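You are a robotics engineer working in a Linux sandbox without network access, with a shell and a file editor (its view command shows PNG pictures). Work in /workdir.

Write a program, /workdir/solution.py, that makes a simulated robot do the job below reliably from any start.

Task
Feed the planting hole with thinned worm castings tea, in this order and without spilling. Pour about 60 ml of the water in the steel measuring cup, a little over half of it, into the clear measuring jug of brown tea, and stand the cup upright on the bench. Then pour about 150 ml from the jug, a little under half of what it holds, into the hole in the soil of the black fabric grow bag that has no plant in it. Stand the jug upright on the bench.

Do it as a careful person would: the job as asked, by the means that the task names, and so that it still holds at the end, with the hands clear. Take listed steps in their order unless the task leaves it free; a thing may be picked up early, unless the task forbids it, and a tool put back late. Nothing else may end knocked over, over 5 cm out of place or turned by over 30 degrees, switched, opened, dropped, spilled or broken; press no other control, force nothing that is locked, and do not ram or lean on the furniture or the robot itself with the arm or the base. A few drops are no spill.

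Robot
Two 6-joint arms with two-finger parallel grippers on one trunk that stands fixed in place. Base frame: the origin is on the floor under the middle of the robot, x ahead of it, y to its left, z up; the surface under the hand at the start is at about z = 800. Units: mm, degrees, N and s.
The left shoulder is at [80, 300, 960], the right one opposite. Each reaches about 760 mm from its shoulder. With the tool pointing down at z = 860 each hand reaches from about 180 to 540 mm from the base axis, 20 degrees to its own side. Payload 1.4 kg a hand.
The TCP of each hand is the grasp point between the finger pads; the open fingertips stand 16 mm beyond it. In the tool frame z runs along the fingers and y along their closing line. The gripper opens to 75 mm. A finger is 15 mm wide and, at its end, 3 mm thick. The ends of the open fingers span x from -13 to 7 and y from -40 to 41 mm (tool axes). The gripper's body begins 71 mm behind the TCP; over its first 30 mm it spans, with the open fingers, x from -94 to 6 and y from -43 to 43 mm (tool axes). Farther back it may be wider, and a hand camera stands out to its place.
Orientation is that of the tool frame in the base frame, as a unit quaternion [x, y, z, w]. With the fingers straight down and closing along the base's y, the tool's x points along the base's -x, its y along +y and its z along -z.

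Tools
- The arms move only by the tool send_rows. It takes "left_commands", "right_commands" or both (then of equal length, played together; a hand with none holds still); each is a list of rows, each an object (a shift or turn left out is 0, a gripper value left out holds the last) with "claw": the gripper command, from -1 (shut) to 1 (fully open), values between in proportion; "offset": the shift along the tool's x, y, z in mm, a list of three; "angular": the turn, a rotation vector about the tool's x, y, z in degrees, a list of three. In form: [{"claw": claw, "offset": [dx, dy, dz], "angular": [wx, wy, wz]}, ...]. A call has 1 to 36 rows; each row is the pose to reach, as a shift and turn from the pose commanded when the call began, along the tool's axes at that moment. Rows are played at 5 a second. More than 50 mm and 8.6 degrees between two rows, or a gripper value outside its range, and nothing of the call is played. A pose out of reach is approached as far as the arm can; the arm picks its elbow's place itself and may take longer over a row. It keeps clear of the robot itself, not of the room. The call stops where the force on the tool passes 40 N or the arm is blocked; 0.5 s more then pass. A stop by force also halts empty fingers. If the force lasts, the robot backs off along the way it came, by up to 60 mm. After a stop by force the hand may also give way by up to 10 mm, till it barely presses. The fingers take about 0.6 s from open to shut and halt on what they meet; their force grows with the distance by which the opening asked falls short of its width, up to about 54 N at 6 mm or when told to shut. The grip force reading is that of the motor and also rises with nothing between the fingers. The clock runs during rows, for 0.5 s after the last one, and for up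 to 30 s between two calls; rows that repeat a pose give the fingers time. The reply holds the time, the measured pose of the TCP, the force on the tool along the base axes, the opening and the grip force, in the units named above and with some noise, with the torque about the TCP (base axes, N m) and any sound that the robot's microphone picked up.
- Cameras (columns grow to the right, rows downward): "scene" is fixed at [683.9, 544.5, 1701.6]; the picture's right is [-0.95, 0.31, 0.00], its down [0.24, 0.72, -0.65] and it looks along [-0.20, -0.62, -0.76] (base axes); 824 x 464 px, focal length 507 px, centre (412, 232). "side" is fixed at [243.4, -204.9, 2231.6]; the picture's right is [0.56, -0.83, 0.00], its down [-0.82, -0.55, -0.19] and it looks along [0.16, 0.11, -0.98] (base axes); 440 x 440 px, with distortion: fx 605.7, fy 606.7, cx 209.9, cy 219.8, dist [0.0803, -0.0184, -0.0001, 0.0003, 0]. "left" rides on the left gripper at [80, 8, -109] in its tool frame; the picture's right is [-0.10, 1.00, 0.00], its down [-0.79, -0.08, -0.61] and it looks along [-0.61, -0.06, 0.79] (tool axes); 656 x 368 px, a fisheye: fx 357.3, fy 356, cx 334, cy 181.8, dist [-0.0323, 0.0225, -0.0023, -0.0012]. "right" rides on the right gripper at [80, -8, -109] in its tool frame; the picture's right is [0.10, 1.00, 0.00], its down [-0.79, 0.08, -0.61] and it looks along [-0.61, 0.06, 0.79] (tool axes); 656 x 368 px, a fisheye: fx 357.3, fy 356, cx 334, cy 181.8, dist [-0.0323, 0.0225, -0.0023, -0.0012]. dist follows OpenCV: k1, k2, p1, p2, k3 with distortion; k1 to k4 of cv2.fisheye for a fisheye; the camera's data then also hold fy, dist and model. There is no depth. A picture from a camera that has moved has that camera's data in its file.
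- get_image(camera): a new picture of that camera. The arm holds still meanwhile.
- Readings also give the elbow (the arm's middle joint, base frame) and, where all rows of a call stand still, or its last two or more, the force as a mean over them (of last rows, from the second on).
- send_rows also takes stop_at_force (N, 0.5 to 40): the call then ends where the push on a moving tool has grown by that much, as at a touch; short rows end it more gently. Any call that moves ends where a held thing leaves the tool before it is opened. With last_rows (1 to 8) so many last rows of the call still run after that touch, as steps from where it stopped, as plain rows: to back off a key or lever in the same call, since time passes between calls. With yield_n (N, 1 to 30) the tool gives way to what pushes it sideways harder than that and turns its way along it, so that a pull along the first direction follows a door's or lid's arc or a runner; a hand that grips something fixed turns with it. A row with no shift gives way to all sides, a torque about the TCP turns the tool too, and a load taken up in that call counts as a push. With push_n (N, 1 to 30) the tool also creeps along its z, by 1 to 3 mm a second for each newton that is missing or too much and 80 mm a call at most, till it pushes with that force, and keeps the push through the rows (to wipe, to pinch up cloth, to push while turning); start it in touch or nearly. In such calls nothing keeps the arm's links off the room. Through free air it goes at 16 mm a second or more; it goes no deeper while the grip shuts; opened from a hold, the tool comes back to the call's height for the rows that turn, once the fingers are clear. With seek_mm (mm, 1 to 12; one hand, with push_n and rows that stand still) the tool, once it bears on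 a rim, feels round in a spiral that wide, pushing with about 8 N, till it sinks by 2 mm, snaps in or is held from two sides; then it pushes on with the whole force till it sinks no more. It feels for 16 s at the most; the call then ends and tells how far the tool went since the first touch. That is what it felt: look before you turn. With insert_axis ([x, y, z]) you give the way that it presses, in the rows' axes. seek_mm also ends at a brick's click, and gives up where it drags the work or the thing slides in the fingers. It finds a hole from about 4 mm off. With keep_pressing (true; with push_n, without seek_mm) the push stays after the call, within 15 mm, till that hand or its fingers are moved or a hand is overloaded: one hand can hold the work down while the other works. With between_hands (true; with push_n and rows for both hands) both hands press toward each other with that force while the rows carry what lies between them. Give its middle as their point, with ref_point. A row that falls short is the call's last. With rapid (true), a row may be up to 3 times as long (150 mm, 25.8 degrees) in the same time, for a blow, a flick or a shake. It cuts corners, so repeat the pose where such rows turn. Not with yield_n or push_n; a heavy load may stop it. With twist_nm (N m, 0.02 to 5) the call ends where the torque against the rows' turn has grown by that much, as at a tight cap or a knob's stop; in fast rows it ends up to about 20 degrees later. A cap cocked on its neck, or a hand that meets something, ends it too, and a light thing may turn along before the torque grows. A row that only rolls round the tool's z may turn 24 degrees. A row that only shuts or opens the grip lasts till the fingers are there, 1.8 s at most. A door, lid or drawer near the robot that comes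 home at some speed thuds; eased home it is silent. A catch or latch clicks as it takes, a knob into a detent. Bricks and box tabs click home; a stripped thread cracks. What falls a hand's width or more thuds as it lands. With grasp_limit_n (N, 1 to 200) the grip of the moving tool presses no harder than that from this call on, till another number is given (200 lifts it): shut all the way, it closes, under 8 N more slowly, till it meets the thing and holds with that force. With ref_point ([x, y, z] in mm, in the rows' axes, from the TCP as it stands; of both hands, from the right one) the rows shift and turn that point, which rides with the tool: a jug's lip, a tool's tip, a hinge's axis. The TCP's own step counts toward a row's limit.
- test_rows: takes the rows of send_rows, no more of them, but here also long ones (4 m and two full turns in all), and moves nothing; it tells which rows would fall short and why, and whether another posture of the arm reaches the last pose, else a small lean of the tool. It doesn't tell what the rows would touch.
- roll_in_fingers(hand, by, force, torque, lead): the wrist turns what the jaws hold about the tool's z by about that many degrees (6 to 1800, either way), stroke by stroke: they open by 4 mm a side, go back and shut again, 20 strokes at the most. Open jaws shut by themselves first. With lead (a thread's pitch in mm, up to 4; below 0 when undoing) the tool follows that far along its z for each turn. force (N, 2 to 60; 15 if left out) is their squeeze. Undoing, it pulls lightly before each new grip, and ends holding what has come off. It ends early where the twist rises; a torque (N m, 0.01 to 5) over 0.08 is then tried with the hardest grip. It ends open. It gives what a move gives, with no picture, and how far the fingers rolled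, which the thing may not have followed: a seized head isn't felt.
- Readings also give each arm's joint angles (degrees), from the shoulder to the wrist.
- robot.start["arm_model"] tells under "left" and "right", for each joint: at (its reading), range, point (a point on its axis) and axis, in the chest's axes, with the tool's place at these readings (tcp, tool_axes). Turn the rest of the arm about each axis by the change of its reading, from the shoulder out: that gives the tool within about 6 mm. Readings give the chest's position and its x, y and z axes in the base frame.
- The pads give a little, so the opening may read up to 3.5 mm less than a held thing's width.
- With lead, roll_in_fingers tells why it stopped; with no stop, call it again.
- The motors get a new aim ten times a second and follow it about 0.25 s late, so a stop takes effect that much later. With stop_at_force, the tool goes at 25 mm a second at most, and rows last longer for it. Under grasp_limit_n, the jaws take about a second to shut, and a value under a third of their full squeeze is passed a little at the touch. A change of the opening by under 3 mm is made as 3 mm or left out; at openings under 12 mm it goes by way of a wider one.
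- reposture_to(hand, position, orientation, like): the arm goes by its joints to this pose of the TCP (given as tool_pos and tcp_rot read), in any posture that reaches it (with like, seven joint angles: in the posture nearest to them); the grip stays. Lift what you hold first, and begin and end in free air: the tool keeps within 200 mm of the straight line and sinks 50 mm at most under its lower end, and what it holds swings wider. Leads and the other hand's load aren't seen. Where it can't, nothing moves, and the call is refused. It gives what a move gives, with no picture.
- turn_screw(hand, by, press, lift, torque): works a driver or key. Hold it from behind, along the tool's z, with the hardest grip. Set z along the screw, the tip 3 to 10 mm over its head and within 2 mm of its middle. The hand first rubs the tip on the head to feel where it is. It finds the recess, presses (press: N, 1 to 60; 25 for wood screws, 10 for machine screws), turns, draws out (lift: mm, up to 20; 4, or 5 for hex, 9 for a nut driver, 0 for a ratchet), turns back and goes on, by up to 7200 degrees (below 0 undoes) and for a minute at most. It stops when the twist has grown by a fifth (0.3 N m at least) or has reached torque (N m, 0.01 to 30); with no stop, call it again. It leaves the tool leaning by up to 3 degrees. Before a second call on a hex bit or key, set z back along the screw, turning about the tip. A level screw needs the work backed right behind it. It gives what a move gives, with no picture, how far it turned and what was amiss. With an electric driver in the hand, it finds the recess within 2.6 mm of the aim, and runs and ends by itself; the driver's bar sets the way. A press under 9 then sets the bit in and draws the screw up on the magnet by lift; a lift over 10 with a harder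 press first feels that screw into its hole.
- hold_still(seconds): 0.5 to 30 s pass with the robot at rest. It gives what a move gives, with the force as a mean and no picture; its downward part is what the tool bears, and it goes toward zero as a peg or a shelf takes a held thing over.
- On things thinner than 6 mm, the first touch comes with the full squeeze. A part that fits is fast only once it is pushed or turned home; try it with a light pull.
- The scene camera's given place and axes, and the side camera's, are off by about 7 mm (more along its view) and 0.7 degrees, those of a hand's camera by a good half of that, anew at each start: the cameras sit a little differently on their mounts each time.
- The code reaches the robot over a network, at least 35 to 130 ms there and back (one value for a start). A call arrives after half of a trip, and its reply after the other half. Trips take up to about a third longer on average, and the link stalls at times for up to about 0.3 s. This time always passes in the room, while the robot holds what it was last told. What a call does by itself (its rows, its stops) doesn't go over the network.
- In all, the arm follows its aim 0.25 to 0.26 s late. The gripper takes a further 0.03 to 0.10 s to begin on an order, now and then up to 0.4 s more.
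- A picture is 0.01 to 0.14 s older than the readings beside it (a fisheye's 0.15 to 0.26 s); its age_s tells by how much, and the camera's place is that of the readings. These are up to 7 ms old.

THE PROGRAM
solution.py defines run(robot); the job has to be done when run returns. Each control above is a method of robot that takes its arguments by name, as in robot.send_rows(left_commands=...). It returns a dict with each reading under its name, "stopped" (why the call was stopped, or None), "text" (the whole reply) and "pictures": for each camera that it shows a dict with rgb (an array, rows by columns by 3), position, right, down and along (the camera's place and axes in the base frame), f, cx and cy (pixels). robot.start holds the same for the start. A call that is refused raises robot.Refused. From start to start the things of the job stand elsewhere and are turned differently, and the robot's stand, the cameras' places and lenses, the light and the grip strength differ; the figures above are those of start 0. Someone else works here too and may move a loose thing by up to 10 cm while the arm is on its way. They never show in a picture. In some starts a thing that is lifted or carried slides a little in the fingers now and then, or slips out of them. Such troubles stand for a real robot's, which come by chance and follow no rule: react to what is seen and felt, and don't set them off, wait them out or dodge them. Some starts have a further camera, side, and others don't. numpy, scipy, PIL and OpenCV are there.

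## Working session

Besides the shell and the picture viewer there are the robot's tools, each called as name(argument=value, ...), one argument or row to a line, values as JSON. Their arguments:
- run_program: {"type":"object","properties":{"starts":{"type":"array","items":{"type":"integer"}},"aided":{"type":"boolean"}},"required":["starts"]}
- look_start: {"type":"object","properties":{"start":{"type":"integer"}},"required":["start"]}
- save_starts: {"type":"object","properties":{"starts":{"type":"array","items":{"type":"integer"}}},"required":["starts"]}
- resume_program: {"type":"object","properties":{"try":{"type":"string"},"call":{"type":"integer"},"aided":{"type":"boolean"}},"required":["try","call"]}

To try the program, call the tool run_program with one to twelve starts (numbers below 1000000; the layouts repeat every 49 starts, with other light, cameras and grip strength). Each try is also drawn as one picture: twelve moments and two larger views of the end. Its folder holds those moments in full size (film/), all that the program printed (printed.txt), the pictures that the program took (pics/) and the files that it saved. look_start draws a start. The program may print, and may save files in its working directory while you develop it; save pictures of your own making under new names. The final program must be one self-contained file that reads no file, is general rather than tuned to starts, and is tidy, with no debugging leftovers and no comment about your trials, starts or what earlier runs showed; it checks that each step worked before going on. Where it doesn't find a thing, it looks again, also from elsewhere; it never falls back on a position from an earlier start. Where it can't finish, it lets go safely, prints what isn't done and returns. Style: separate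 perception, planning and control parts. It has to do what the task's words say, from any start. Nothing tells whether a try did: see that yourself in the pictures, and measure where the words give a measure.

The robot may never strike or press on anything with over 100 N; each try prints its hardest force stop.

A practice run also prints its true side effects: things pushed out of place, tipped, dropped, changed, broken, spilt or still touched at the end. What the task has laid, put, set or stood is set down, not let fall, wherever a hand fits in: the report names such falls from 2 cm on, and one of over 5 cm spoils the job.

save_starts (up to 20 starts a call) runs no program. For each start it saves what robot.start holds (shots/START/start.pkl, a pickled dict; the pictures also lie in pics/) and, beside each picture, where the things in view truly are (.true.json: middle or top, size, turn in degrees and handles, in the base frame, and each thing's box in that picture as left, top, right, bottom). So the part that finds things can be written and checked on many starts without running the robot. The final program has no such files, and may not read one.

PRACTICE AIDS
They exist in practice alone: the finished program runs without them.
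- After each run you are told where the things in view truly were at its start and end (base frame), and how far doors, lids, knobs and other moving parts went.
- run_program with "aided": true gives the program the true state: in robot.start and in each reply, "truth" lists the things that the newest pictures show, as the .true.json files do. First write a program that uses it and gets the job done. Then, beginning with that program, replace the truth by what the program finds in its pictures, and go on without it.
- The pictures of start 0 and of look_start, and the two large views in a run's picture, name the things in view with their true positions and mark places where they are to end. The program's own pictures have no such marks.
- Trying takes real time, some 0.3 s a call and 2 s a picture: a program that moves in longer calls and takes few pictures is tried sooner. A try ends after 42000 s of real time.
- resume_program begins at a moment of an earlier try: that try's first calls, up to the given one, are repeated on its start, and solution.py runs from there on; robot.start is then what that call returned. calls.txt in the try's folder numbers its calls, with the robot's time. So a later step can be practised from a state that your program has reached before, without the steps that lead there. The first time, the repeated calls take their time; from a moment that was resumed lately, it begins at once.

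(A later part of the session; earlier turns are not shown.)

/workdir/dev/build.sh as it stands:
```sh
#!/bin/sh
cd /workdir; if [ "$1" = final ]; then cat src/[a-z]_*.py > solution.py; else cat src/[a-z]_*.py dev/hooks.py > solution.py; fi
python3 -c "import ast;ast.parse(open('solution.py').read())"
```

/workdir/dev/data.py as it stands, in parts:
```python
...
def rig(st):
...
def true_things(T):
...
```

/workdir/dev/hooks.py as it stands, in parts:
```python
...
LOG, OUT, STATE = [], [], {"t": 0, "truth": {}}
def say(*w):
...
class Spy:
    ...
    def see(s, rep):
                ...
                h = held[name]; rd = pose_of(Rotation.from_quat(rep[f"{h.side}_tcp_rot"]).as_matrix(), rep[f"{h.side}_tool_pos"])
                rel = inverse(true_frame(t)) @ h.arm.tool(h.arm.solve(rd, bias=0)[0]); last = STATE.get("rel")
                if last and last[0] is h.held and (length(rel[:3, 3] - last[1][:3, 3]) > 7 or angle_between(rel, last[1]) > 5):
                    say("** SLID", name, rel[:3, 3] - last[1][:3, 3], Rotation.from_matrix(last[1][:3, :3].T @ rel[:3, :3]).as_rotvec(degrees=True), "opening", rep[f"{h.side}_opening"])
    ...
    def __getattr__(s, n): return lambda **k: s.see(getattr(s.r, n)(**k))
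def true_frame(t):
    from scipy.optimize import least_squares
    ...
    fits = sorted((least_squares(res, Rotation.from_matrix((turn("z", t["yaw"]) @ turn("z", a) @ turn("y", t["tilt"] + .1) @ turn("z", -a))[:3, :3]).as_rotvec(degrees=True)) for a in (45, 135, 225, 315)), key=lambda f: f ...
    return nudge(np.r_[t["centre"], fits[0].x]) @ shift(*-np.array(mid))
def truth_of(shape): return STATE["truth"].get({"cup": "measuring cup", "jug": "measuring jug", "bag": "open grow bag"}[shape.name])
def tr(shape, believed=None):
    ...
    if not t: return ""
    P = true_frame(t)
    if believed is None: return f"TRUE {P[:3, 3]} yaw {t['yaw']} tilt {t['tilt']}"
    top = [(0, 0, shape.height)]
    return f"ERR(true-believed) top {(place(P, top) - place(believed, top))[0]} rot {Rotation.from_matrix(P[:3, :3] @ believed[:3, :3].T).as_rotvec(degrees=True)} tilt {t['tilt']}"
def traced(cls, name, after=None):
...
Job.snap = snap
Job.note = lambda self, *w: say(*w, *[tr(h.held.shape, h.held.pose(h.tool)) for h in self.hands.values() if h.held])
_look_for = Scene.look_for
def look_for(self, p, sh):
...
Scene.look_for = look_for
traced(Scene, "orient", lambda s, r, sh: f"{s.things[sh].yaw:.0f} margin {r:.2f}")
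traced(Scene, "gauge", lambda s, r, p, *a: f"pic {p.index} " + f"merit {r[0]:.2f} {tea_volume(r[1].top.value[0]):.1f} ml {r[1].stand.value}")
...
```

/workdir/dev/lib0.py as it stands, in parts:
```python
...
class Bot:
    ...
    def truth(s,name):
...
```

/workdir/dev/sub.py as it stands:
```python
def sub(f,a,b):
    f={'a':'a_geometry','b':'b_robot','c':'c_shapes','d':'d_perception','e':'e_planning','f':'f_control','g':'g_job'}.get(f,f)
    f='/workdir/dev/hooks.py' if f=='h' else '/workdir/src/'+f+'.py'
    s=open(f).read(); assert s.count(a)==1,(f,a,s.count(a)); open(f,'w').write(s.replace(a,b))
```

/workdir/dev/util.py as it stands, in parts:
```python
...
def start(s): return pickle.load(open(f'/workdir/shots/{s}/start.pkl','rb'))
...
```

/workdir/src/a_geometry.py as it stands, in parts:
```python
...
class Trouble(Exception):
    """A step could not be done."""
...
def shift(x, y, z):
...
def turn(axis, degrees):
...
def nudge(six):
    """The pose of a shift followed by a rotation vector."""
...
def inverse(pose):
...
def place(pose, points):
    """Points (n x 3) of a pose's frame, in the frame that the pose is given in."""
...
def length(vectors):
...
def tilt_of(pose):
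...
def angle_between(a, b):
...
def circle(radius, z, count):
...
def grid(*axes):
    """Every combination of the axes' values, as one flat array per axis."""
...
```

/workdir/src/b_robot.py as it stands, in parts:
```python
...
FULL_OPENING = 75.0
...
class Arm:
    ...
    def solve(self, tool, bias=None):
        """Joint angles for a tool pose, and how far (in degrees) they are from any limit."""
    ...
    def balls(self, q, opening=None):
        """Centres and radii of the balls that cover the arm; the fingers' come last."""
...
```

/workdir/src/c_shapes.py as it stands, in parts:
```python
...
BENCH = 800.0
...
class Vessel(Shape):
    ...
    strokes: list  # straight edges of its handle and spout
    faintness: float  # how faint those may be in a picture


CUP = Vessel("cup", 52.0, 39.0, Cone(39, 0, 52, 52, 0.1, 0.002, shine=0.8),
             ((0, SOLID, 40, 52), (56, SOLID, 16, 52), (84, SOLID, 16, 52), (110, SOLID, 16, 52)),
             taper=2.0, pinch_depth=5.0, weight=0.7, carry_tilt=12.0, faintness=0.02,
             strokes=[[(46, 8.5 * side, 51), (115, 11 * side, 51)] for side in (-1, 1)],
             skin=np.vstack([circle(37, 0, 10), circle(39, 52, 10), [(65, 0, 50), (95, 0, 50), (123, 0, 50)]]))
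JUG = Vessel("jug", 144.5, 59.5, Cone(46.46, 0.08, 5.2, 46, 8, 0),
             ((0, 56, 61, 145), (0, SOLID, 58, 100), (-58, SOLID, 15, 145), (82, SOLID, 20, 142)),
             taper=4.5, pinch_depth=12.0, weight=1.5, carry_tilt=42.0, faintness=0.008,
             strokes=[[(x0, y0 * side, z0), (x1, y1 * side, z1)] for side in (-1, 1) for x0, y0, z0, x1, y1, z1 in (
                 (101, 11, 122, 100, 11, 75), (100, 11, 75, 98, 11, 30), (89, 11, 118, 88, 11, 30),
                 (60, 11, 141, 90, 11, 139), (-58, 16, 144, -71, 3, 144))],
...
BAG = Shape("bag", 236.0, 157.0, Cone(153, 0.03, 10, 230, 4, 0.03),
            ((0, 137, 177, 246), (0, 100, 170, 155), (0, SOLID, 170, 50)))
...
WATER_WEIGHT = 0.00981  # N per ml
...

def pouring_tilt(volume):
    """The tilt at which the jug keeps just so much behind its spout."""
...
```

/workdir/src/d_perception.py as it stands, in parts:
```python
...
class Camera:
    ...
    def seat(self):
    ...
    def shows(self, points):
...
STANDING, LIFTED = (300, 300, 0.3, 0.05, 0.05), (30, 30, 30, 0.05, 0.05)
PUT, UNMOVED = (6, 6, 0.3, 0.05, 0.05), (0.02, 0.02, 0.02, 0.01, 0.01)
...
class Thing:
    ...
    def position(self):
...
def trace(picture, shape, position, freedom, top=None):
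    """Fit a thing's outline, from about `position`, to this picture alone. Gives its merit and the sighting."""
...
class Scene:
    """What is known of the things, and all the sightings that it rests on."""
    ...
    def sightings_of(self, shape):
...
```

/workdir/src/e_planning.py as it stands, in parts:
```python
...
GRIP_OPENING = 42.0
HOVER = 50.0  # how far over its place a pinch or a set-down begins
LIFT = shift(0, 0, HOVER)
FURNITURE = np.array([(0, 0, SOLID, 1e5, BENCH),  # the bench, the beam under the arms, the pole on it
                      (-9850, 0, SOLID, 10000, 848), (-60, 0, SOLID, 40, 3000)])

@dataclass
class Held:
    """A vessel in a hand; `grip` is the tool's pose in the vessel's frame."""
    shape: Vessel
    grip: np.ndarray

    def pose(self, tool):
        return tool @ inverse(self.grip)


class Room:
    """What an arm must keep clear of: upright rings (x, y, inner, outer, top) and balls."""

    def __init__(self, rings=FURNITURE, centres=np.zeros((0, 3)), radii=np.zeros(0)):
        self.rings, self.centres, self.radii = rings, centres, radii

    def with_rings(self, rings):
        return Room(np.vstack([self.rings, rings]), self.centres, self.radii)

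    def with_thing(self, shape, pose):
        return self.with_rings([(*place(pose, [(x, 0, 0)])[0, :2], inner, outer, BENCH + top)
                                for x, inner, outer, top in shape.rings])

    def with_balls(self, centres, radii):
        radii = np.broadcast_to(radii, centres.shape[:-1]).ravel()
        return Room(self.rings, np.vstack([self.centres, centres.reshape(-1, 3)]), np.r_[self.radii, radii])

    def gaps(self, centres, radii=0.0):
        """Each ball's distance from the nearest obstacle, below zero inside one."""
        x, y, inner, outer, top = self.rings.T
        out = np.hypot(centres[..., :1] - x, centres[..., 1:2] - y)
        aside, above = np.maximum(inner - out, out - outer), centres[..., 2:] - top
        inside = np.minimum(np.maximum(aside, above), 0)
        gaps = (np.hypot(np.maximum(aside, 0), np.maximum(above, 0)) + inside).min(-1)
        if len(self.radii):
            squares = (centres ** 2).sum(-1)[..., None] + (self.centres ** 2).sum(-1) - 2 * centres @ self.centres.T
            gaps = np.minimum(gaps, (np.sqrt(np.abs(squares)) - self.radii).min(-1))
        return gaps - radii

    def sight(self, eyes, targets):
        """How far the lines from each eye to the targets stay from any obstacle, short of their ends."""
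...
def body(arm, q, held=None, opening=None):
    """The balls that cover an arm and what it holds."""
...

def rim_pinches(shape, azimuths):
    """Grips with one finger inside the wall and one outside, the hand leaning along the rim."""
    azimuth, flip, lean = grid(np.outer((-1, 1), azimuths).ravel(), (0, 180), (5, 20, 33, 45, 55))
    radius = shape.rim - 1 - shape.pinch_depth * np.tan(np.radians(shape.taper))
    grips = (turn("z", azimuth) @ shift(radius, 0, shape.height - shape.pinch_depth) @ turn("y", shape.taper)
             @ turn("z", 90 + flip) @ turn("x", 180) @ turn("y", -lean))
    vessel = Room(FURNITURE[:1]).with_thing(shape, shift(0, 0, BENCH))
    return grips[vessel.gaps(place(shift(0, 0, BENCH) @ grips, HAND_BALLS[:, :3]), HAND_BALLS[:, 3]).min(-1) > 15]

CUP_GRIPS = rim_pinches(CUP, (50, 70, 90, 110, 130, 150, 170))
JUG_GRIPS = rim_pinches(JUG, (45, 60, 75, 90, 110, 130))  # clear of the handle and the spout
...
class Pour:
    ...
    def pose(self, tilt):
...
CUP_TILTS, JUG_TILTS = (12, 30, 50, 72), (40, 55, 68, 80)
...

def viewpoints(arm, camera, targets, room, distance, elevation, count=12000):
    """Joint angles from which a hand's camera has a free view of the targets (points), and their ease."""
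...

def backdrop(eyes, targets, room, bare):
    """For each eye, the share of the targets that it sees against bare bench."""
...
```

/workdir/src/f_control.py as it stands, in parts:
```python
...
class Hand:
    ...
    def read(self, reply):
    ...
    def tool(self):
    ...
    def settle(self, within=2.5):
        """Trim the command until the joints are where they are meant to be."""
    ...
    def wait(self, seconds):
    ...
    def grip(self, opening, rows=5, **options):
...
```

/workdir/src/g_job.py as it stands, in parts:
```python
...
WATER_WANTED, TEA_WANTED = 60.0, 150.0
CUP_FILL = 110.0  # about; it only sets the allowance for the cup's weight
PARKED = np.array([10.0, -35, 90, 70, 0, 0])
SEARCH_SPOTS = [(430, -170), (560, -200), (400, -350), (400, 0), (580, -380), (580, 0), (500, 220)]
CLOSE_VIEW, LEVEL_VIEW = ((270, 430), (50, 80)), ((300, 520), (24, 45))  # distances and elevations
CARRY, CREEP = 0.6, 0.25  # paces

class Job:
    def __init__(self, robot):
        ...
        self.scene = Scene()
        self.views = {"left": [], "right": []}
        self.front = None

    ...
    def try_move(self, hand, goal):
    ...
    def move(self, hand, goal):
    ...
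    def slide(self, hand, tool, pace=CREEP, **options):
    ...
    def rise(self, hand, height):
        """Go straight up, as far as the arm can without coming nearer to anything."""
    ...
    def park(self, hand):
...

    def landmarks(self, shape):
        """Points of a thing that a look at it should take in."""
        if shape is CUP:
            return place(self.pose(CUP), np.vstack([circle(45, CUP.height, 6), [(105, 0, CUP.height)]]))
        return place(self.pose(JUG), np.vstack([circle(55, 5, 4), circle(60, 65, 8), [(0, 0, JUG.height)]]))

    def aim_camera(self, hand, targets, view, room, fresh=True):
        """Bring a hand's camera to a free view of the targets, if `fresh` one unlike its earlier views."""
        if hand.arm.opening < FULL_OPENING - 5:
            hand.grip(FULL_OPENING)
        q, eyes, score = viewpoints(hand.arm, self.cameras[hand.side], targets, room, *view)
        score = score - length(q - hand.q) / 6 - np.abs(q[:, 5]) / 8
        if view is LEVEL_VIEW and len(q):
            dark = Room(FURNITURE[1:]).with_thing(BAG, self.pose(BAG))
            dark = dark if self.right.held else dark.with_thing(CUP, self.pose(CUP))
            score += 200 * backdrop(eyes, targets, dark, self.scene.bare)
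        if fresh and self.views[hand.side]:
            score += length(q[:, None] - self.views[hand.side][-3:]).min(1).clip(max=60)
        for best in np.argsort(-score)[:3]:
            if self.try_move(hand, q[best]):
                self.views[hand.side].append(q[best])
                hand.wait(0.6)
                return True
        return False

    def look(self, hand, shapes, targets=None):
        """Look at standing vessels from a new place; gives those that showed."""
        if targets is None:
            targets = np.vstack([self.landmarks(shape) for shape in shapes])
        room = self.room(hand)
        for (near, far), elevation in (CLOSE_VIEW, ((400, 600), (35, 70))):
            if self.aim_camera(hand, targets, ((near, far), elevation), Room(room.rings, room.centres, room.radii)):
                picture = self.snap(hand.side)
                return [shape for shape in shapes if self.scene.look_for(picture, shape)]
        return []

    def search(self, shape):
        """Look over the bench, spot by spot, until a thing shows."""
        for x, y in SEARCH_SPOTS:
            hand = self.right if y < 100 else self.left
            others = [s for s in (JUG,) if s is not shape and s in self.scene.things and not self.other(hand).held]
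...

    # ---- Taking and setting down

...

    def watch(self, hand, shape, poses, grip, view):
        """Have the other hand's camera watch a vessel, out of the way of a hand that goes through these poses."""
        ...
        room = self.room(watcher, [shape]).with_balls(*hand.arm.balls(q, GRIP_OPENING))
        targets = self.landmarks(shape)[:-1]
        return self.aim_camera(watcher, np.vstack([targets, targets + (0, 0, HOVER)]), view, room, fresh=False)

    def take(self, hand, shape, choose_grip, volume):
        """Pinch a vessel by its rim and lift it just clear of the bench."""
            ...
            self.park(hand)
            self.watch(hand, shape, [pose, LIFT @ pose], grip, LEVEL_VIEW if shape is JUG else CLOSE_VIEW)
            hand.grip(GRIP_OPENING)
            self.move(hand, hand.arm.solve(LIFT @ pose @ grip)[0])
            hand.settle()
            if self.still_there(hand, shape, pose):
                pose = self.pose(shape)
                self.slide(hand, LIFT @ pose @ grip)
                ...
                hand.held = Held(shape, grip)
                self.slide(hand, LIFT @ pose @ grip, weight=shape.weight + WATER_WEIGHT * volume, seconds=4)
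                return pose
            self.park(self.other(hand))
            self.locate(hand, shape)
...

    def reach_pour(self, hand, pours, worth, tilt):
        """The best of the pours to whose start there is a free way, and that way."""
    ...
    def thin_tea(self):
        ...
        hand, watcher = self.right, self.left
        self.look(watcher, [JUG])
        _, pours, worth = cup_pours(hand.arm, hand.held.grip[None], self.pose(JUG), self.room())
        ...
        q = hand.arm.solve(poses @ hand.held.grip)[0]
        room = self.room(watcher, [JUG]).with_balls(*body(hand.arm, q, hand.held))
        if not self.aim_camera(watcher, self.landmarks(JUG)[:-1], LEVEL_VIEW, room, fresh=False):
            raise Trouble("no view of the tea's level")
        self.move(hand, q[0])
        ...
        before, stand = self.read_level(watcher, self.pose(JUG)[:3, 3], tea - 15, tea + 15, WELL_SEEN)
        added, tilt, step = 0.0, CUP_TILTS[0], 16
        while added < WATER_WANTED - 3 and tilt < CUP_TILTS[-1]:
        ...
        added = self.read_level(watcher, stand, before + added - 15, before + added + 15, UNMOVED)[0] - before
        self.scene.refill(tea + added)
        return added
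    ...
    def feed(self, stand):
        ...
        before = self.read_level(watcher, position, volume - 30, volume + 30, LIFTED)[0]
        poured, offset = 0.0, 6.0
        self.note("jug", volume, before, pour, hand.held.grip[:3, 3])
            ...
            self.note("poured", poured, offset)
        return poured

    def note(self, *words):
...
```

View /tmp/m.png

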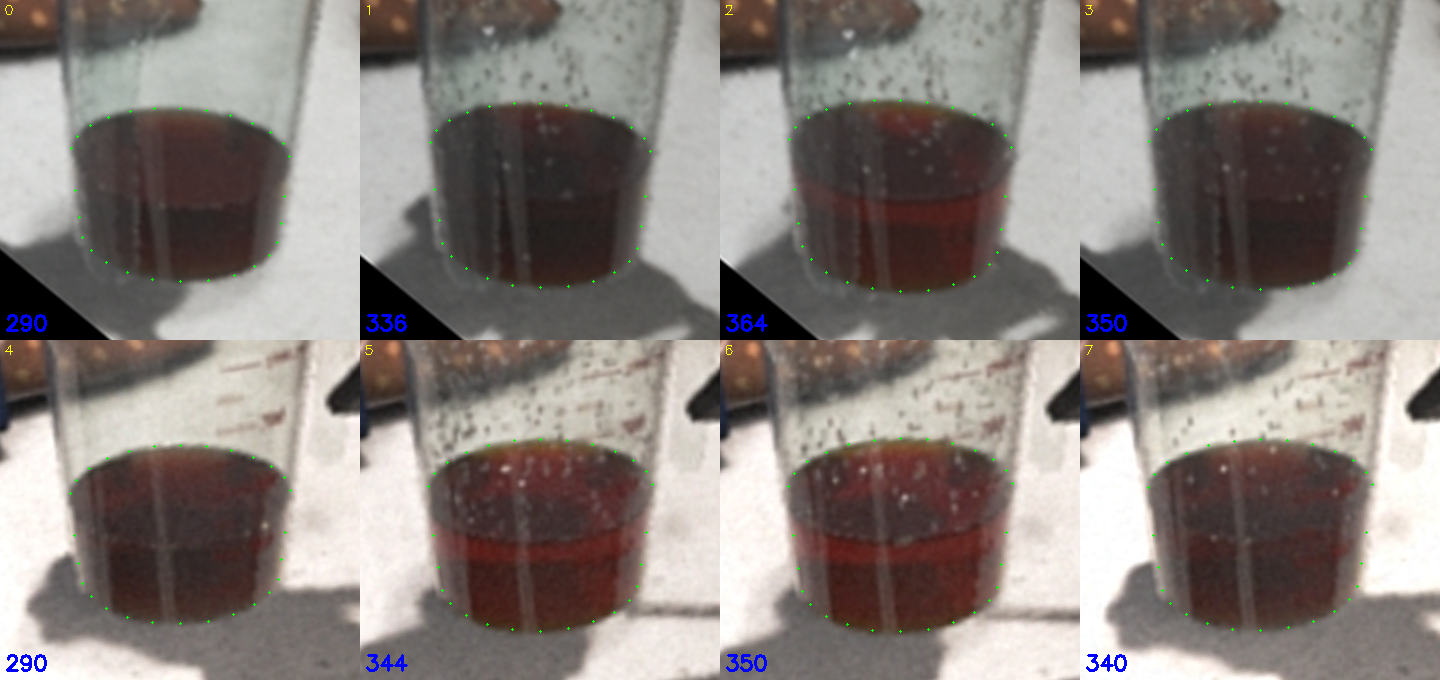

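```bash
cd /workdir
python3 - <<'E'
exec(open('/workdir/dev/sub.py').read())
def cut(f,a,b,new):
    f='/workdir/src/'+f;s=open(f).read();i=s.index(a);j=s.index(b,i) if b else len(s);open(f,'w').write(s[:i]+new+s[j:])
# ---- shapes: one pouring model for both vessels
sub('c','''    faintness: float  # how faint those may be in a picture
''','''    faintness: float  # how faint those may be in a picture
    bowl: tuple  # its inside: radius at height 0, flare, floor, and the lip's distance from the axis
''')
sub('c','taper=2.0, pinch_depth=5.0, weight=0.7, carry_tilt=12.0, faintness=0.02,','taper=2.0, pinch_depth=10.0, weight=0.7, carry_tilt=12.0, faintness=0.02, bowl=(36, 0.04, 2, 38),')
sub('c','taper=4.5, pinch_depth=12.0, weight=1.5, carry_tilt=42.0, faintness=0.008,','taper=4.5, pinch_depth=26.0, weight=1.5, carry_tilt=42.0, faintness=0.008, bowl=(46.46, 0.08, 5.2, 72),')
cut('c_shapes.py','def pouring_tilt',None,'''def pouring_tilt(shape, volume):
    """The tilt at which a vessel has room for just so much behind its lip."""
    radius, flare, floor, lip = shape.bowl
    tilts = np.arange(89.0, 10.0, -0.5)
    z = np.arange(floor + 0.25, shape.height, 0.5)
    shore = lip - (shape.height - z) / np.tan(np.radians(tilts))[:, None]
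    half_arc = np.arccos(np.clip(shore / (radius + flare * z), -1, 1))
    kept = ((radius + flare * z) ** 2 * (half_arc - np.sin(2 * half_arc) / 2)).sum(1) * 0.5 / 1000
    return float(np.interp(volume, kept, tilts))


''')
# ---- planning
sub('e','HOVER = 50.0','HOVER = 60.0')
cut('e_planning.py','def rim_pinches','    vessel = Room(','''def rim_pinches(shape, azimuths):
    """Grips with one finger inside the wall and one outside, the hand leaning along the rim."""
    azimuth, flip, lean = grid(np.outer((-1, 1), azimuths).ravel(), (0, 180), (15, 25, 35, 45, 55))
    radius = shape.rim - 2 - shape.pinch_depth * np.tan(np.radians(shape.taper))
    middle = (shape.pinch_depth * np.tan(np.radians(lean)) - 16 * np.sin(np.radians(lean))) / 2  # of the pinched wall
    grips = (turn("z", azimuth) @ shift(radius, 0, shape.height - shape.pinch_depth) @ turn("y", shape.taper)
             @ turn("z", 90 + flip) @ turn("x", 180) @ shift(-middle, 0, 0) @ turn("y", -lean))
''')
cut('e_planning.py','def viewpoints','def backdrop','''@dataclass
class Views:
    """Postures of an arm, and the poses of its hand's camera in them."""
    camera: Camera
    q: np.ndarray
    poses: np.ndarray

    @classmethod
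    def sample(cls, camera, count=200000):
        low, high = np.array([-85, -60, 25, -60, -60, -105]), np.array([85, 70, 155, 80, 60, 105])
        q = np.random.default_rng(0).uniform(low, high, (count, 6))
        poses = camera.arm.tool(q) @ camera.seat()
        return cls(camera, q, poses)[(poses[:, 2, 3] > BENCH + 130) & (poses[:, 2, 2] < -0.15)]

    def __getitem__(self, keep):
        return Views(self.camera, self.q[keep], self.poses[keep])

    def __len__(self):
        return len(self.q)

    @property
    def eyes(self):
        return self.poses[:, :3, 3]

    def framing(self, targets, distance, elevation):
        """Which views show each target, from within this range of distances and elevations."""
        rays = self.eyes[:, None] - targets
        far = length(rays)
        up = np.degrees(np.arcsin(rays[..., 2] / far))
        return ((far > distance[0]) & (far < distance[1]) & (up > elevation[0]) & (up < elevation[1])
                & self.camera.shows(place(inverse(self.poses), targets)))

    def roomy(self, room, most=1500):
        """Those that keep the arm well clear, and by how much."""
        views = self[:most]
        gaps = room.gaps(*self.camera.arm.balls(views.q, FULL_OPENING)).min(-1)
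        return views[gaps > 35], gaps[gaps > 35].clip(max=70)

    def onto(self, targets, view, room):
        """Those with a free view of all the targets, and the room that they leave the arm."""
        views = self[self.framing(targets.mean(0)[None], *view)[:, 0]]
        views = Views(self.camera, views.q, self.camera.arm.tool(views.q) @ self.camera.seat())
        views, gaps = views[views.framing(targets, (0, 1e4), (0, 90)).all(-1)].roomy(room)
        free = room.sight(views.eyes, targets[::2]) > 8
        return views[free], gaps[free]


''')
# ---- job
cut('g_job.py','SEARCH_SPOTS','CARRY, CREEP','''# Ranges of distance and elevation to look from.
STEEP_VIEW, WIDE_VIEW, LEVEL_VIEW = ((250, 450), (50, 85)), ((250, 560), (36, 85)), ((290, 520), (24, 45))
''')
sub('g','''        self.views = {"left": [], "right": []}
''','''        self.views = {side: Views.sample(self.cameras[side]) for side in self.hands}
        self.visited = {side: [] for side in self.hands}
''')
cut('g_job.py','    def landmarks','    # ---- Taking','''    def landmarks(self, shape):
        """Points of a thing that a look at it should take in."""
        if shape is CUP:
            handle = [(105, 0, CUP.height)] if self.scene.orient(CUP) > 0.3 else circle(80, CUP.height, 6)
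            return place(self.pose(CUP), np.vstack([circle(48, CUP.height, 6), handle]))
        return place(self.pose(JUG), np.vstack([circle(58, 5, 4), circle(62, 65, 8)]))

    def clear_backdrop(self, views, targets):
        dark = Room(FURNITURE[1:])
        for shape in (BAG, CUP):
            if shape in self.scene.things and not (self.right.held and self.right.held.shape is shape):
                dark = dark.with_thing(shape, self.pose(shape))
        return backdrop(views.eyes, targets, dark, self.scene.bare)

    def go_view(self, hand, views, score, fresh=True):
        """Bring a hand to the best of these views, favouring near ones and, if `fresh`, ones unlike its last."""
        if hand.arm.opening < FULL_OPENING - 5:
            hand.grip(FULL_OPENING)
        score = score - length(views.q - hand.q) / 6 - np.abs(views.q[:, 5]) / 10
        if fresh and self.visited[hand.side]:
            score += length(views.q[:, None] - self.visited[hand.side][-4:]).min(1).clip(max=70)
        for best in np.argsort(-score)[:3]:
            if self.try_move(hand, views.q[best]):
                self.visited[hand.side].append(views.q[best])
                hand.wait(0.6)
                return True
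        return False

    def examine(self, name, shapes):
        """Take a picture, and update from it those things that it should show; gives those that it did."""
        picture = self.snap(name)
        return [shape for shape in shapes if self.scene.look_for(picture, shape)]

    def look(self, hand, shape):
        """Look at a standing vessel from a new place, taking in the other too if it can; tells whether it showed."""
        other = [s for s in (CUP, JUG) if s is not shape and s in self.scene.things and not self.other(hand).held]
        targets, room = self.landmarks(shape), self.room(hand)
        for view in (STEEP_VIEW, WIDE_VIEW) if shape is CUP else (WIDE_VIEW,):
            views, score = self.views[hand.side].onto(targets, view, room)
            if len(views) < 5:
                continue
            for extra in other:
                score += 30 * views.framing(self.landmarks(extra), *WIDE_VIEW).all(-1)
            if shape is JUG:
                score += 100 * self.clear_backdrop(views, targets)
                score += 30 * views.framing(place(self.pose(JUG), circle(85, 100, 6)), (0, 1e4), (0, 90)).mean(-1)
            if self.go_view(hand, views, score):
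                return shape in self.examine(hand.side, [shape] + other)
        return False

    def search(self, shape):
        """Look over the bench, where a thing is likeliest first, until it shows."""
        hand = self.left if self.right.held else self.right
        known = self.scene.things.get(shape)
        x, y = grid(np.arange(230, 700, 35), np.arange(-560, 300, 35))
        spots = shift(x, y, BENCH + shape.cone.top)
        odds = np.exp(-0.5 * (length(spots[:, :2, 3] - (known.position[:2] if known else (430, -180))) / 150) ** 2)
        spots = place(spots, circle(shape.rim + 15, 0, 4))
        seen = [JUG] if shape is CUP and JUG in self.scene.things and not self.other(hand).held else []
        for _ in range(8):
            views = self.views[hand.side]
            views = views[views.framing(spots[odds.argmax()], *WIDE_VIEW).all(-1)]
            views, gaps = views.roomy(self.room(hand))
            covered = views.framing(spots.reshape(-1, 3), (250, 560), (45, 90)).reshape(len(views), len(spots), 4).all(-1)
            gain = covered @ odds
            odds[odds.argmax()] *= 0.3
            if len(views) and self.go_view(hand, views, gaps / 2 + 200 * gain / (gain.max() + 1e-9)):
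                if shape in self.examine(hand.side, seen + [shape]):
                    return
                odds[covered[length(views.q - self.visited[hand.side][-1]).argmin()]] *= 0.15
        raise Trouble(f"the {shape.name} was not found")

    def locate(self, hand, shape, looks=1):
        """Look at a vessel at least so many times, and until its position and yaw are sure."""
        for done in range(1, 9):
            if not self.look(hand, shape) and not self.look(hand, shape):
                self.search(shape)
            if done >= looks and len(self.scene.sightings_of(shape)) >= 2 and self.scene.orient(shape) > 0.4:
                return
        raise Trouble(f"the {shape.name}'s handle was not made out")

    def survey(self):
        """Find the three things, and learn from looks at them how each arm is off."""
        for name in self.fixed:
            picture = self.snap(name, self.robot.start)
            for shape in (BAG, JUG):
                self.scene.look_for(picture, shape)
        for hand in (self.right, self.left):
            self.rise(hand, 110)
            self.park(hand)
        for name in self.fixed:
            self.examine(name, (BAG, JUG))
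        for shape in (BAG, JUG):
            if shape not in self.scene.things:
                self.search(shape)
        self.look(self.right, JUG)
        self.search(CUP)
        for hand in (self.right, self.left):
            for shape in (JUG, CUP, JUG, CUP, JUG):
                self.look(hand, shape)
            if hand is self.right:
                self.locate(hand, CUP)
            self.park(hand)
        if self.scene.orient(JUG) < 0.4:
            self.locate(self.right, JUG)
        self.front = min(self.pose(BAG)[0, 3] - BAG.rim + 40, self.pose(CUP)[0, 3] + 40)

''')
cut('g_job.py','    def watch','    def take','''    def watch(self, watcher, shape, targets, busy):
        """Have a hand's camera watch a vessel, out of the way of the balls that the other arm will fill."""
        room = self.room(watcher, [shape]).with_balls(*busy)
        views, score = self.views[watcher.side].onto(targets, LEVEL_VIEW if shape is JUG else WIDE_VIEW, room)
        if shape is JUG and len(views):
            score += 250 * self.clear_backdrop(views, targets)
        return self.go_view(watcher, views, score, fresh=False)

''')
sub('g','''            self.watch(hand, shape, [pose, LIFT @ pose], grip, LEVEL_VIEW if shape is JUG else CLOSE_VIEW)
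''','''            targets = self.landmarks(shape)
            busy = hand.arm.balls(hand.arm.solve(np.array([pose, LIFT @ pose]) @ grip)[0], GRIP_OPENING)
            self.watch(self.other(hand), shape, np.vstack([targets, place(LIFT, targets)]), busy)
''')
sub('g','self.look(watcher, [JUG])','self.look(watcher, JUG)')
cut('g_job.py','        room = self.room(watcher, [JUG]).with_balls','            raise Trouble("no view','''        if not self.watch(watcher, JUG, self.landmarks(JUG), body(hand.arm, q, hand.held)):
''')
cut('g_job.py','        added, tilt, step = 0.0','        self.scene.refill','''        added, offset = 0.0, 2.0
        for aim in (0.6 * WATER_WANTED,) + (WATER_WANTED,) * 4:
            if added > WATER_WANTED - 5:
                break
            reached = self.dose(hand, pour, CUP_TILTS[0], CUP_FILL - added, CUP_FILL - aim, offset)
            hand.wait(2)
            added = self.read_level(watcher, stand, before + added, before + aim + 30, UNMOVED)[0] - before
            offset = reached - pouring_tilt(CUP, CUP_FILL - added)
            self.note("added", added, offset)
''')
cut('g_job.py','    def reach_pour','    def reach_pour','''    def dose(self, hand, pour, upright, volume, rest, offset):
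        """Tip the held vessel till `rest` should be left of `volume`, and back; gives the tilt that it came to."""
        shape = hand.held.shape
        tilt, wanted = (pouring_tilt(shape, v) + offset for v in (volume, rest))
        self.tip(hand, pour, upright, tilt - 6, 8)
        hand.settle()
        self.tip(hand, pour, tilt - 6, wanted - 1.5, 4, shape.weight + WATER_WEIGHT * rest)
        tilt = wanted - 1.5
        for _ in range(4):
            hand.wait(0.6)
            short = wanted - tilt_of(hand.held.pose(hand.tool))
            if short < 0.3:
                break
            self.tip(hand, pour, tilt, tilt + 0.8 * short, 2)
            tilt += 0.8 * short
        hand.wait(3)
        reached = tilt_of(hand.held.pose(hand.tool))
        self.note("pouring", wanted, tilt, reached)
        self.tip(hand, pour, tilt, upright, 10)
        return reached

''')
cut('g_job.py','        poured, offset = 0.0, 6.0','        return poured','''        poured, offset = 0.0, 5.5
        self.note("jug", volume, before, pour.spot, pour.heading)
        for aim in (0.5 * TEA_WANTED,) + (TEA_WANTED,) * 4:
            if poured > TEA_WANTED - 10:
                break
            self.move(hand, hand.arm.solve(pour.pose(JUG_TILTS[0]) @ hand.held.grip)[0])
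            hand.settle()
            reached = self.dose(hand, pour, JUG_TILTS[0], volume - poured, volume - aim, offset)
            self.move(hand, rest)
            hand.settle()
            hand.wait(2)
            poured = before - self.read_level(watcher, position, before - aim - 70, before - poured, LIFTED)[0]
            offset = reached - pouring_tilt(JUG, volume - poured)
            self.note("poured", poured, offset)
''')
# ---- hooks: resolve the ambiguity by the believed pose; pictures from the holding hand
sub('h','def true_frame(t):','def true_frame(t, near=None):')
sub('h','''    return nudge(np.r_[t["centre"], fits[0].x])''','''    if near is not None: fits = sorted([f for f in fits if f.cost < fits[0].cost + 1.5], key=lambda f: angle_between(nudge(np.r_[0, 0, 0, f.x]), near))
    return nudge(np.r_[t["centre"], fits[0].x])''')
sub('h','    P = true_frame(t)\n','    P = true_frame(t, believed)\n')
sub('h','rel = inverse(true_frame(t)) @','rel = inverse(true_frame(t, h.held.pose(h.arm.tool(h.arm.solve(rd, bias=0)[0])))) @')
sub('h','(length(rel[:3, 3] - last[1][:3, 3]) > 7 or angle_between(rel, last[1]) > 5)','(rel[2, 3] - last[1][2, 3] > 7.5 or angle_between(rel, last[1]) > 9)')
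sub('h','''traced(Scene, "orient", lambda s, r, sh: f"{s.things[sh].yaw:.0f} margin {r:.2f}")''','''_orient = Scene.orient
def orient(self, sh):
    r = _orient(self, sh); key = (sh.name, len(self.sightings_of(sh)), self.things[sh].yaw)
    if STATE.get(sh.name) != key: say("orient", *key, f"margin {r:.2f}")
    STATE[sh.name] = key; return r
Scene.orient = orient''')
sub('h','''Job.note = lambda self, *w: say(*w, *[tr(h.held.shape, h.held.pose(h.tool)) for h in self.hands.values() if h.held])''','''def note(self, *w):
    for h in self.hands.values():
        if h.held: self.snap(h.side); LOG[-1]["grip"] = h.held.grip; LOG[-1]["held"] = h.held.shape.name; w += (f"pic {len(LOG) - 1} open {h.arm.opening}",)
    say(*w, *[tr(h.held.shape, h.held.pose(h.tool)) for h in self.hands.values() if h.held])
Job.note = note''')
sub('h','ERR(true-believed)','ERR')
sub('g','''seconds=4)
                return pose''','''seconds=4)
                self.note("lifted")
                return pose''')
sub('g','''        hand.settle()
        self.slide(hand, shift(0, 0, 12)''','''        hand.settle()
        self.note("over stand")
        self.slide(hand, shift(0, 0, 12)''')
E
sh dev/build.sh; python3 - <<'E'
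exec(open('/workdir/dev/data.py').read())
for v in (110,74,50): print('cup',v,pouring_tilt(CUP,v))
for v in (350,275,200): print('jug',v,pouring_tilt(JUG,v))
print(len(CUP_GRIPS),len(JUG_GRIPS)); print(JUG_GRIPS[[0,3]][:,:3,2:])
arms,cams=rig(start(0))
t=time.time();V={h:Views.sample(cams[h]) for h in arms};print(time.time()-t,len(V['left']))
S,W,LV=((250, 450), (50, 85)), ((250, 560), (36, 85)), ((290, 520), (24, 45))
for s in range(0,49,6):
    T=true_things(truth(s))
    if len(T)<3: continue
    room=Room()
    for sh in T: room=room.with_thing(sh,T[sh].pose())
    c=place(T[CUP].pose(),np.vstack([circle(48,52,6),[(105,0,52)]]));j=place(T[JUG].pose(),np.vstack([circle(58,5,4),circle(62,65,8)]))
    t=time.time();print(s,[[len(V[h].onto(tg,v,room if tg is c else Room().with_thing(BAG,T[BAG].pose()))[0]) for tg,v in ((c,S),(c,W),(j,W),(j,LV))] for h in V],[len(V[h].onto(j,W,room)[0]) for h in V],time.time()-t)
E
```

```text
cup 110 32.455653096803495
cup 74 41.91027149691852
cup 50 50.20738184326299
jug 350 53.356113865242875
jug 275 56.766477399248934
jug 200 60.546417925734445
106 94
[[[ -0.24  38.21]
  [ -0.13 -40.21]
  [ -0.96 118.5 ]]

 [[ -0.54  34.02]
  [ -0.46 -44.4 ]
  [ -0.7  118.5 ]]]
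0.5404181480407715 40146
0 [[28, 280, 51, 72], [237, 803, 366, 399]] [1, 49] 0.20765233039855957
6 [[34, 283, 65, 58], [238, 809, 415, 429]] [7, 14] 0.22175049781799316
12 [[69, 397, 79, 82], [303, 827, 450, 465]] [6, 17] 0.2241959571838379
18 [[65, 446, 151, 110], [215, 791, 454, 469]] [0, 1] 0.24047160148620605
24 [[85, 556, 144, 127], [199, 744, 394, 418]] [0, 23] 0.2184455394744873
30 [[157, 605, 220, 160], [183, 732, 462, 451]] [18, 2] 0.24246668815612793
36 [[158, 546, 166, 105], [204, 589, 534, 494]] [0, 6] 0.24432826042175293
42 [[34, 328, 94, 84], [226, 828, 319, 355]] [2, 40] 0.21790695190429688
48 [[112, 633, 70, 75], [197, 763, 309, 353]] [0, 0] 0.22945570945739746
```

```bash
cd /workdir; python3 - <<'E'
exec(open('/workdir/dev/sub.py').read())
sub('e','def onto(self, targets, view, room):','def onto(self, targets, view, room, screens):')
sub('e','free = room.sight(views.eyes','free = screens.sight(views.eyes')
sub('g','.onto(targets, view, room)','.onto(targets, view, room, self.room(hand, [shape]))')
sub('g','''        room = self.room(watcher, [shape]).with_balls(*busy)
        views, score = self.views[watcher.side].onto(targets, LEVEL_VIEW if shape is JUG else WIDE_VIEW, room)
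''','''        rooms = [self.room(watcher, without).with_balls(*busy) for without in ((), [shape])]
        views, score = self.views[watcher.side].onto(targets, LEVEL_VIEW if shape is JUG else WIDE_VIEW, *rooms)
''')
E
sh dev/build.sh; cat > dev/tr.sh <<'E'
#!/bin/sh
# tr.sh RUN pattern [width]
grep -E "$2" /workdir/runs/$1/trace.txt | sed 's/  */ /g; s/ (0s)//' | cut -c1-${3:-150}
E
chmod +x dev/tr.sh
```

```text
(no output)
```

run_program(
  starts=[0,1,2,3,6,7,8,9],
  aided=true,
)

```text
start 0: the program ran to its end; ended at 485 s after 220 calls; force stops 0; side effects: none; picture: runs/015_start0/film.png
truly, at the start (base frame, mm): measuring cup middle [426.0, -239.0, 826.0], turned 121.0 degrees; measuring jug middle [655.0, -226.0, 872.0], turned -83.0 degrees; potting bench top [860.0, -90.0, 800.0], turned -90.0 degrees; open grow bag middle [600.0, 171.0, 877.0], turned -90.0 degrees; grow bag rim middle [600.0, 170.0, 993.0]; potting scoop middle [735.0, -570.0, 821.0], turned -28.0 degrees
truly, at the end (base frame, mm): measuring cup middle [481.0, -358.0, 826.0], turned 82.0 degrees; measuring jug middle [491.0, -142.0, 872.0], turned -105.0 degrees; potting bench top [860.0, -90.0, 800.0], turned -90.0 degrees; open grow bag middle [600.0, 171.0, 877.0], turned -90.0 degrees
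added 58 ml of water to the tea
<run_path>.Trouble: the jug could not be taken
 297.6 ** MOVED measuring jug [655.0, -226.0, 872.0] -83.0 -> [649.0, -227.0, 873.0] -88.0 tilt 1 tcp [261.6, 336.3, 1193.0] [610.3, -177.1, 915.9]
 484.7 Traceback (most recent call last):
  File "solution.py", line 1638, in run
    try: _run(Spy(robot))
         ~~~~^^^^^^^^^^^^
  File "solution

start 1: the program ran to its end; ended at 556 s after 223 calls; force stops 0; side effects: none; picture: runs/015_start1/film.png
truly, at the start (base frame, mm): measuring cup middle [322.0, -68.0, 826.0], turned 73.0 degrees; measuring jug middle [517.0, -213.0, 872.0], turned 60.0 degrees; potting bench top [760.0, -40.0, 800.0], turned -90.0 degrees; open grow bag middle [500.0, 221.0, 877.0], turned -90.0 degrees; grow bag rim middle [500.0, 220.0, 993.0]; potting scoop middle [635.0, -520.0, 821.0], turned -28.0 degrees
truly, at the end (base frame, mm): measuring cup middle [325.0, 16.0, 826.0], turned 125.0 degrees; measuring jug middle [447.0, -126.0, 872.0], turned 52.0 degrees; potting bench top [760.0, -40.0, 800.0], turned -90.0 degrees; open grow bag middle [500.0, 220.0, 877.0], turned -90.0 degrees; grow bag rim middle [499.0, 220.0, 993.0]
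added 55 ml of water to the tea
poured 152 ml of tea into the hole
 197.8 ** SLID cup [1.8 1.3 7.6] [-1.5  1.5  0.2] opening 5.3
 220.2 ** SLID cup [2.7 1.9 8.4] [ 0.1  0.1 -0.1] opening 4.5
 224.4 ** SLID cup [1.1 2.7 8.4] [ 0.   0.3 -1.8] opening 3.9

start 2: the program ran to its end; ended at 514 s after 224 calls; force stops 0; side effects: none; picture: runs/015_start2/film.png
truly, at the start (base frame, mm): measuring cup middle [413.0, -133.0, 826.0], turned -25.0 degrees; measuring jug middle [586.0, -215.0, 872.0], turned 96.0 degrees; potting bench top [860.0, -90.0, 800.0], turned -90.0 degrees; open grow bag middle [600.0, 171.0, 877.0], turned -90.0 degrees; grow bag rim middle [600.0, 170.0, 993.0]; potting scoop middle [735.0, -570.0, 821.0], turned -28.0 degrees
truly, at the end (base frame, mm): measuring cup middle [452.0, -320.0, 826.0], turned -22.0 degrees; measuring jug middle [444.0, -134.0, 872.0], turned 72.0 degrees; potting bench top [860.0, -90.0, 800.0], turned -90.0 degrees; open grow bag middle [600.0, 170.0, 877.0], turned -90.0 degrees; grow bag rim middle [600.0, 170.0, 993.0]
added 57 ml of water to the tea
poured 159 ml of tea into the hole

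start 3: the program ran to its end; ended at 348 s after 118 calls; force stops 0; side effects: none; picture: runs/015_start3/film.png
truly, at the start (base frame, mm): measuring cup middle [370.0, -102.0, 826.0], turned 159.0 degrees; measuring jug middle [575.0, -48.0, 872.0], turned -163.0 degrees; potting bench top [810.0, -40.0, 800.0], turned -90.0 degrees; open grow bag middle [550.0, 221.0, 877.0], turned -90.0 degrees; grow bag rim middle [550.0, 220.0, 993.0]; potting scoop middle [685.0, -520.0, 821.0], turned -28.0 degrees; plant label middle [620.0, -665.0, 801.0], turned -75.0 degrees; mycorrhizae pouch middle [809.0, -122.0, 854.0], turned -121.0 degrees
truly, at the end (base frame, mm): measuring cup middle [370.0, -102.0, 826.0], turned 159.0 degrees; measuring jug middle [575.0, -48.0, 872.0], turned -163.0 degrees; potting bench top [810.0, -40.0, 800.0], turned -90.0 degrees; open grow bag middle [550.0, 220.0, 877.0], turned -90.0 degrees; grow bag rim middle [550.0, 220.0, 993.0]
<run_path>.Trouble: the cup could not be taken
 348.1 Traceback (most recent call last):
  File "solution.py", line 1638, in run
    try: _run(Spy(robot))
         ~~~~^^^^^^^^^^^^
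  File "solution

start 6: the program ran to its end; ended at 488 s after 211 calls; force stops 0; side effects: measuring jug is still touched; picture: runs/015_start6/film.png
truly, at the start (base frame, mm): measuring cup middle [423.0, -226.0, 826.0], turned -142.0 degrees; measuring jug middle [610.0, -165.0, 872.0], turned -90.0 degrees; potting bench top [810.0, -90.0, 800.0], turned -90.0 degrees; open grow bag middle [550.0, 171.0, 877.0], turned -90.0 degrees; grow bag rim middle [550.0, 170.0, 993.0]; potting scoop middle [685.0, -570.0, 821.0], turned -28.0 degrees; mycorrhizae pouch middle [809.0, -172.0, 854.0], turned -121.0 degrees
truly, at the end (base frame, mm): measuring cup middle [391.0, -304.0, 826.0], turned -145.0 degrees; measuring jug middle [502.0, -151.0, 934.0], turned -104.0 degrees; potting bench top [810.0, -90.0, 800.0], turned -90.0 degrees; open grow bag middle [550.0, 170.0, 877.0], turned -90.0 degrees; grow bag rim middle [550.0, 170.0, 993.0]; mycorrhizae pouch middle [809.0, -172.0, 854.0], turned -121.0 degrees; pouch top middle [869.0, -207.0, 927.0]
added 57 ml of water to the tea
<run_path>.Trouble: the tea's level could not be read
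 312.3 ** SLID cup [ 2.9 -4.   7.6] [ 0.  -1.3 -0.4] opening 6.5

start 7: the program ran to its end; ended at 529 s after 227 calls; force stops 0; side effects: none; picture: runs/015_start7/film.png
truly, at the start (base frame, mm): measuring cup middle [341.0, -123.0, 826.0], turned -135.0 degrees; measuring jug middle [558.0, -141.0, 872.0], turned -42.0 degrees; potting bench top [810.0, -40.0, 800.0], turned -90.0 degrees; open grow bag middle [550.0, 221.0, 877.0], turned -90.0 degrees; grow bag rim middle [550.0, 220.0, 993.0]; potting scoop middle [685.0, -520.0, 821.0], turned -28.0 degrees; plant label middle [620.0, -665.0, 801.0], turned -75.0 degrees; mycorrhizae pouch middle [809.0, -122.0, 854.0], turned -121.0 degrees
truly, at the end (base frame, mm): measuring cup middle [389.0, -201.0, 826.0], turned -139.0 degrees; measuring jug middle [524.0, -101.0, 872.0], turned -88.0 degrees; potting bench top [810.0, -40.0, 800.0], turned -90.0 degrees; open grow bag middle [550.0, 220.0, 877.0], turned -90.0 degrees; grow bag rim middle [549.0, 220.0, 993.0]
added 61 ml of water to the tea
poured 190 ml of tea into the hole
 313.2 ** MOVED measuring jug [558.0, -141.0, 872.0] -42.0 -> [564.0, -139.0, 875.0] -48.0 tilt 3 tcp [277.4, 27.9, 1093.2] [554.6, -183.3, 922.0]

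start 8: the program ran to its end; ended at 453 s after 194 calls; force stops 0; side effects: none; picture: runs/015_start8/film.png
truly, at the start (base frame, mm): measuring cup middle [335.0, -126.0, 826.0], turned -55.0 degrees; measuring jug middle [535.0, -104.0, 872.0], turned -97.0 degrees; potting bench top [760.0, -40.0, 800.0], turned -90.0 degrees; open grow bag middle [500.0, 221.0, 877.0], turned -90.0 degrees; potting scoop middle [635.0, -520.0, 821.0], turned -28.0 degrees; grow bag rim middle [500.0, 220.0, 993.0]; mycorrhizae pouch middle [759.0, -122.0, 854.0], turned -121.0 degrees; plant label middle [570.0, -665.0, 801.0], turned -75.0 degrees; pouch top middle [819.0, -157.0, 927.0]
truly, at the end (base frame, mm): measuring cup middle [351.0, -115.0, 826.0], turned -113.0 degrees; measuring jug middle [535.0, -104.0, 872.0], turned -97.0 degrees; potting bench top [760.0, -40.0, 800.0], turned -90.0 degrees; open grow bag middle [500.0, 221.0, 877.0], turned -90.0 degrees; grow bag rim middle [500.0, 220.0, 993.0]
added 58 ml of water to the tea
<run_path>.Trouble: the jug could not be taken
 186.5 ** SLID cup [ 4.5  9.2 -1.6] [-5.1  8.8  0.7] opening 5.7
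 279.7 ** SLID cup [ 0.5 -0.6 -1.9] [ 3.6 -8.1 -5.4] opening 6.2
 452.6 Traceback (most recent call last):
  File "solution.py", line 1638, in run
    try: _run(Spy(robot))
         ~~~~^^^^^^^^^^^^
  File "solution

start 9: the program ran to its end; ended at 406 s after 181 calls; force stops 0; side effects: measuring jug is still touched; picture: runs/015_start9/film.png
truly, at the start (base frame, mm): measuring cup middle [468.0, -73.0, 826.0], turned 107.0 degrees; measuring jug middle [610.0, -65.0, 872.0], turned -90.0 degrees; potting bench top [810.0, 10.0, 800.0], turned -90.0 degrees; open grow bag middle [550.0, 270.0, 877.0], turned -90.0 degrees; grow bag rim middle [550.0, 270.0, 993.0]; dry leaf middle [776.0, 389.0, 802.0], turned -48.0 degrees; plant label middle [620.0, -615.0, 801.0], turned -75.0 degrees
truly, at the end (base frame, mm): measuring cup middle [432.0, -99.0, 826.0], turned 99.0 degrees; measuring jug middle [536.0, -70.0, 932.0], turned -98.0 degrees; potting bench top [810.0, 10.0, 800.0], turned -90.0 degrees; open grow bag middle [550.0, 270.0, 877.0], turned -90.0 degrees; mycorrhizae pouch middle [809.0, -72.0, 854.0], turned -121.0 degrees; grow bag rim middle [550.0, 270.0, 993.0]; pouch top middle [869.0, -107.0, 927.0]; bark crumb middle [786.0, 94.0, 801.0], turned -55.0 degrees; measuring spoon middle [860.0, 56.0, 804.0], turned -25.0 degrees; potting scoop middle [685.0, -470.0, 821.0], turned -28.0 degrees
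added 56 ml of water to the tea
<run_path>.Trouble: the tea's level could not be read
```

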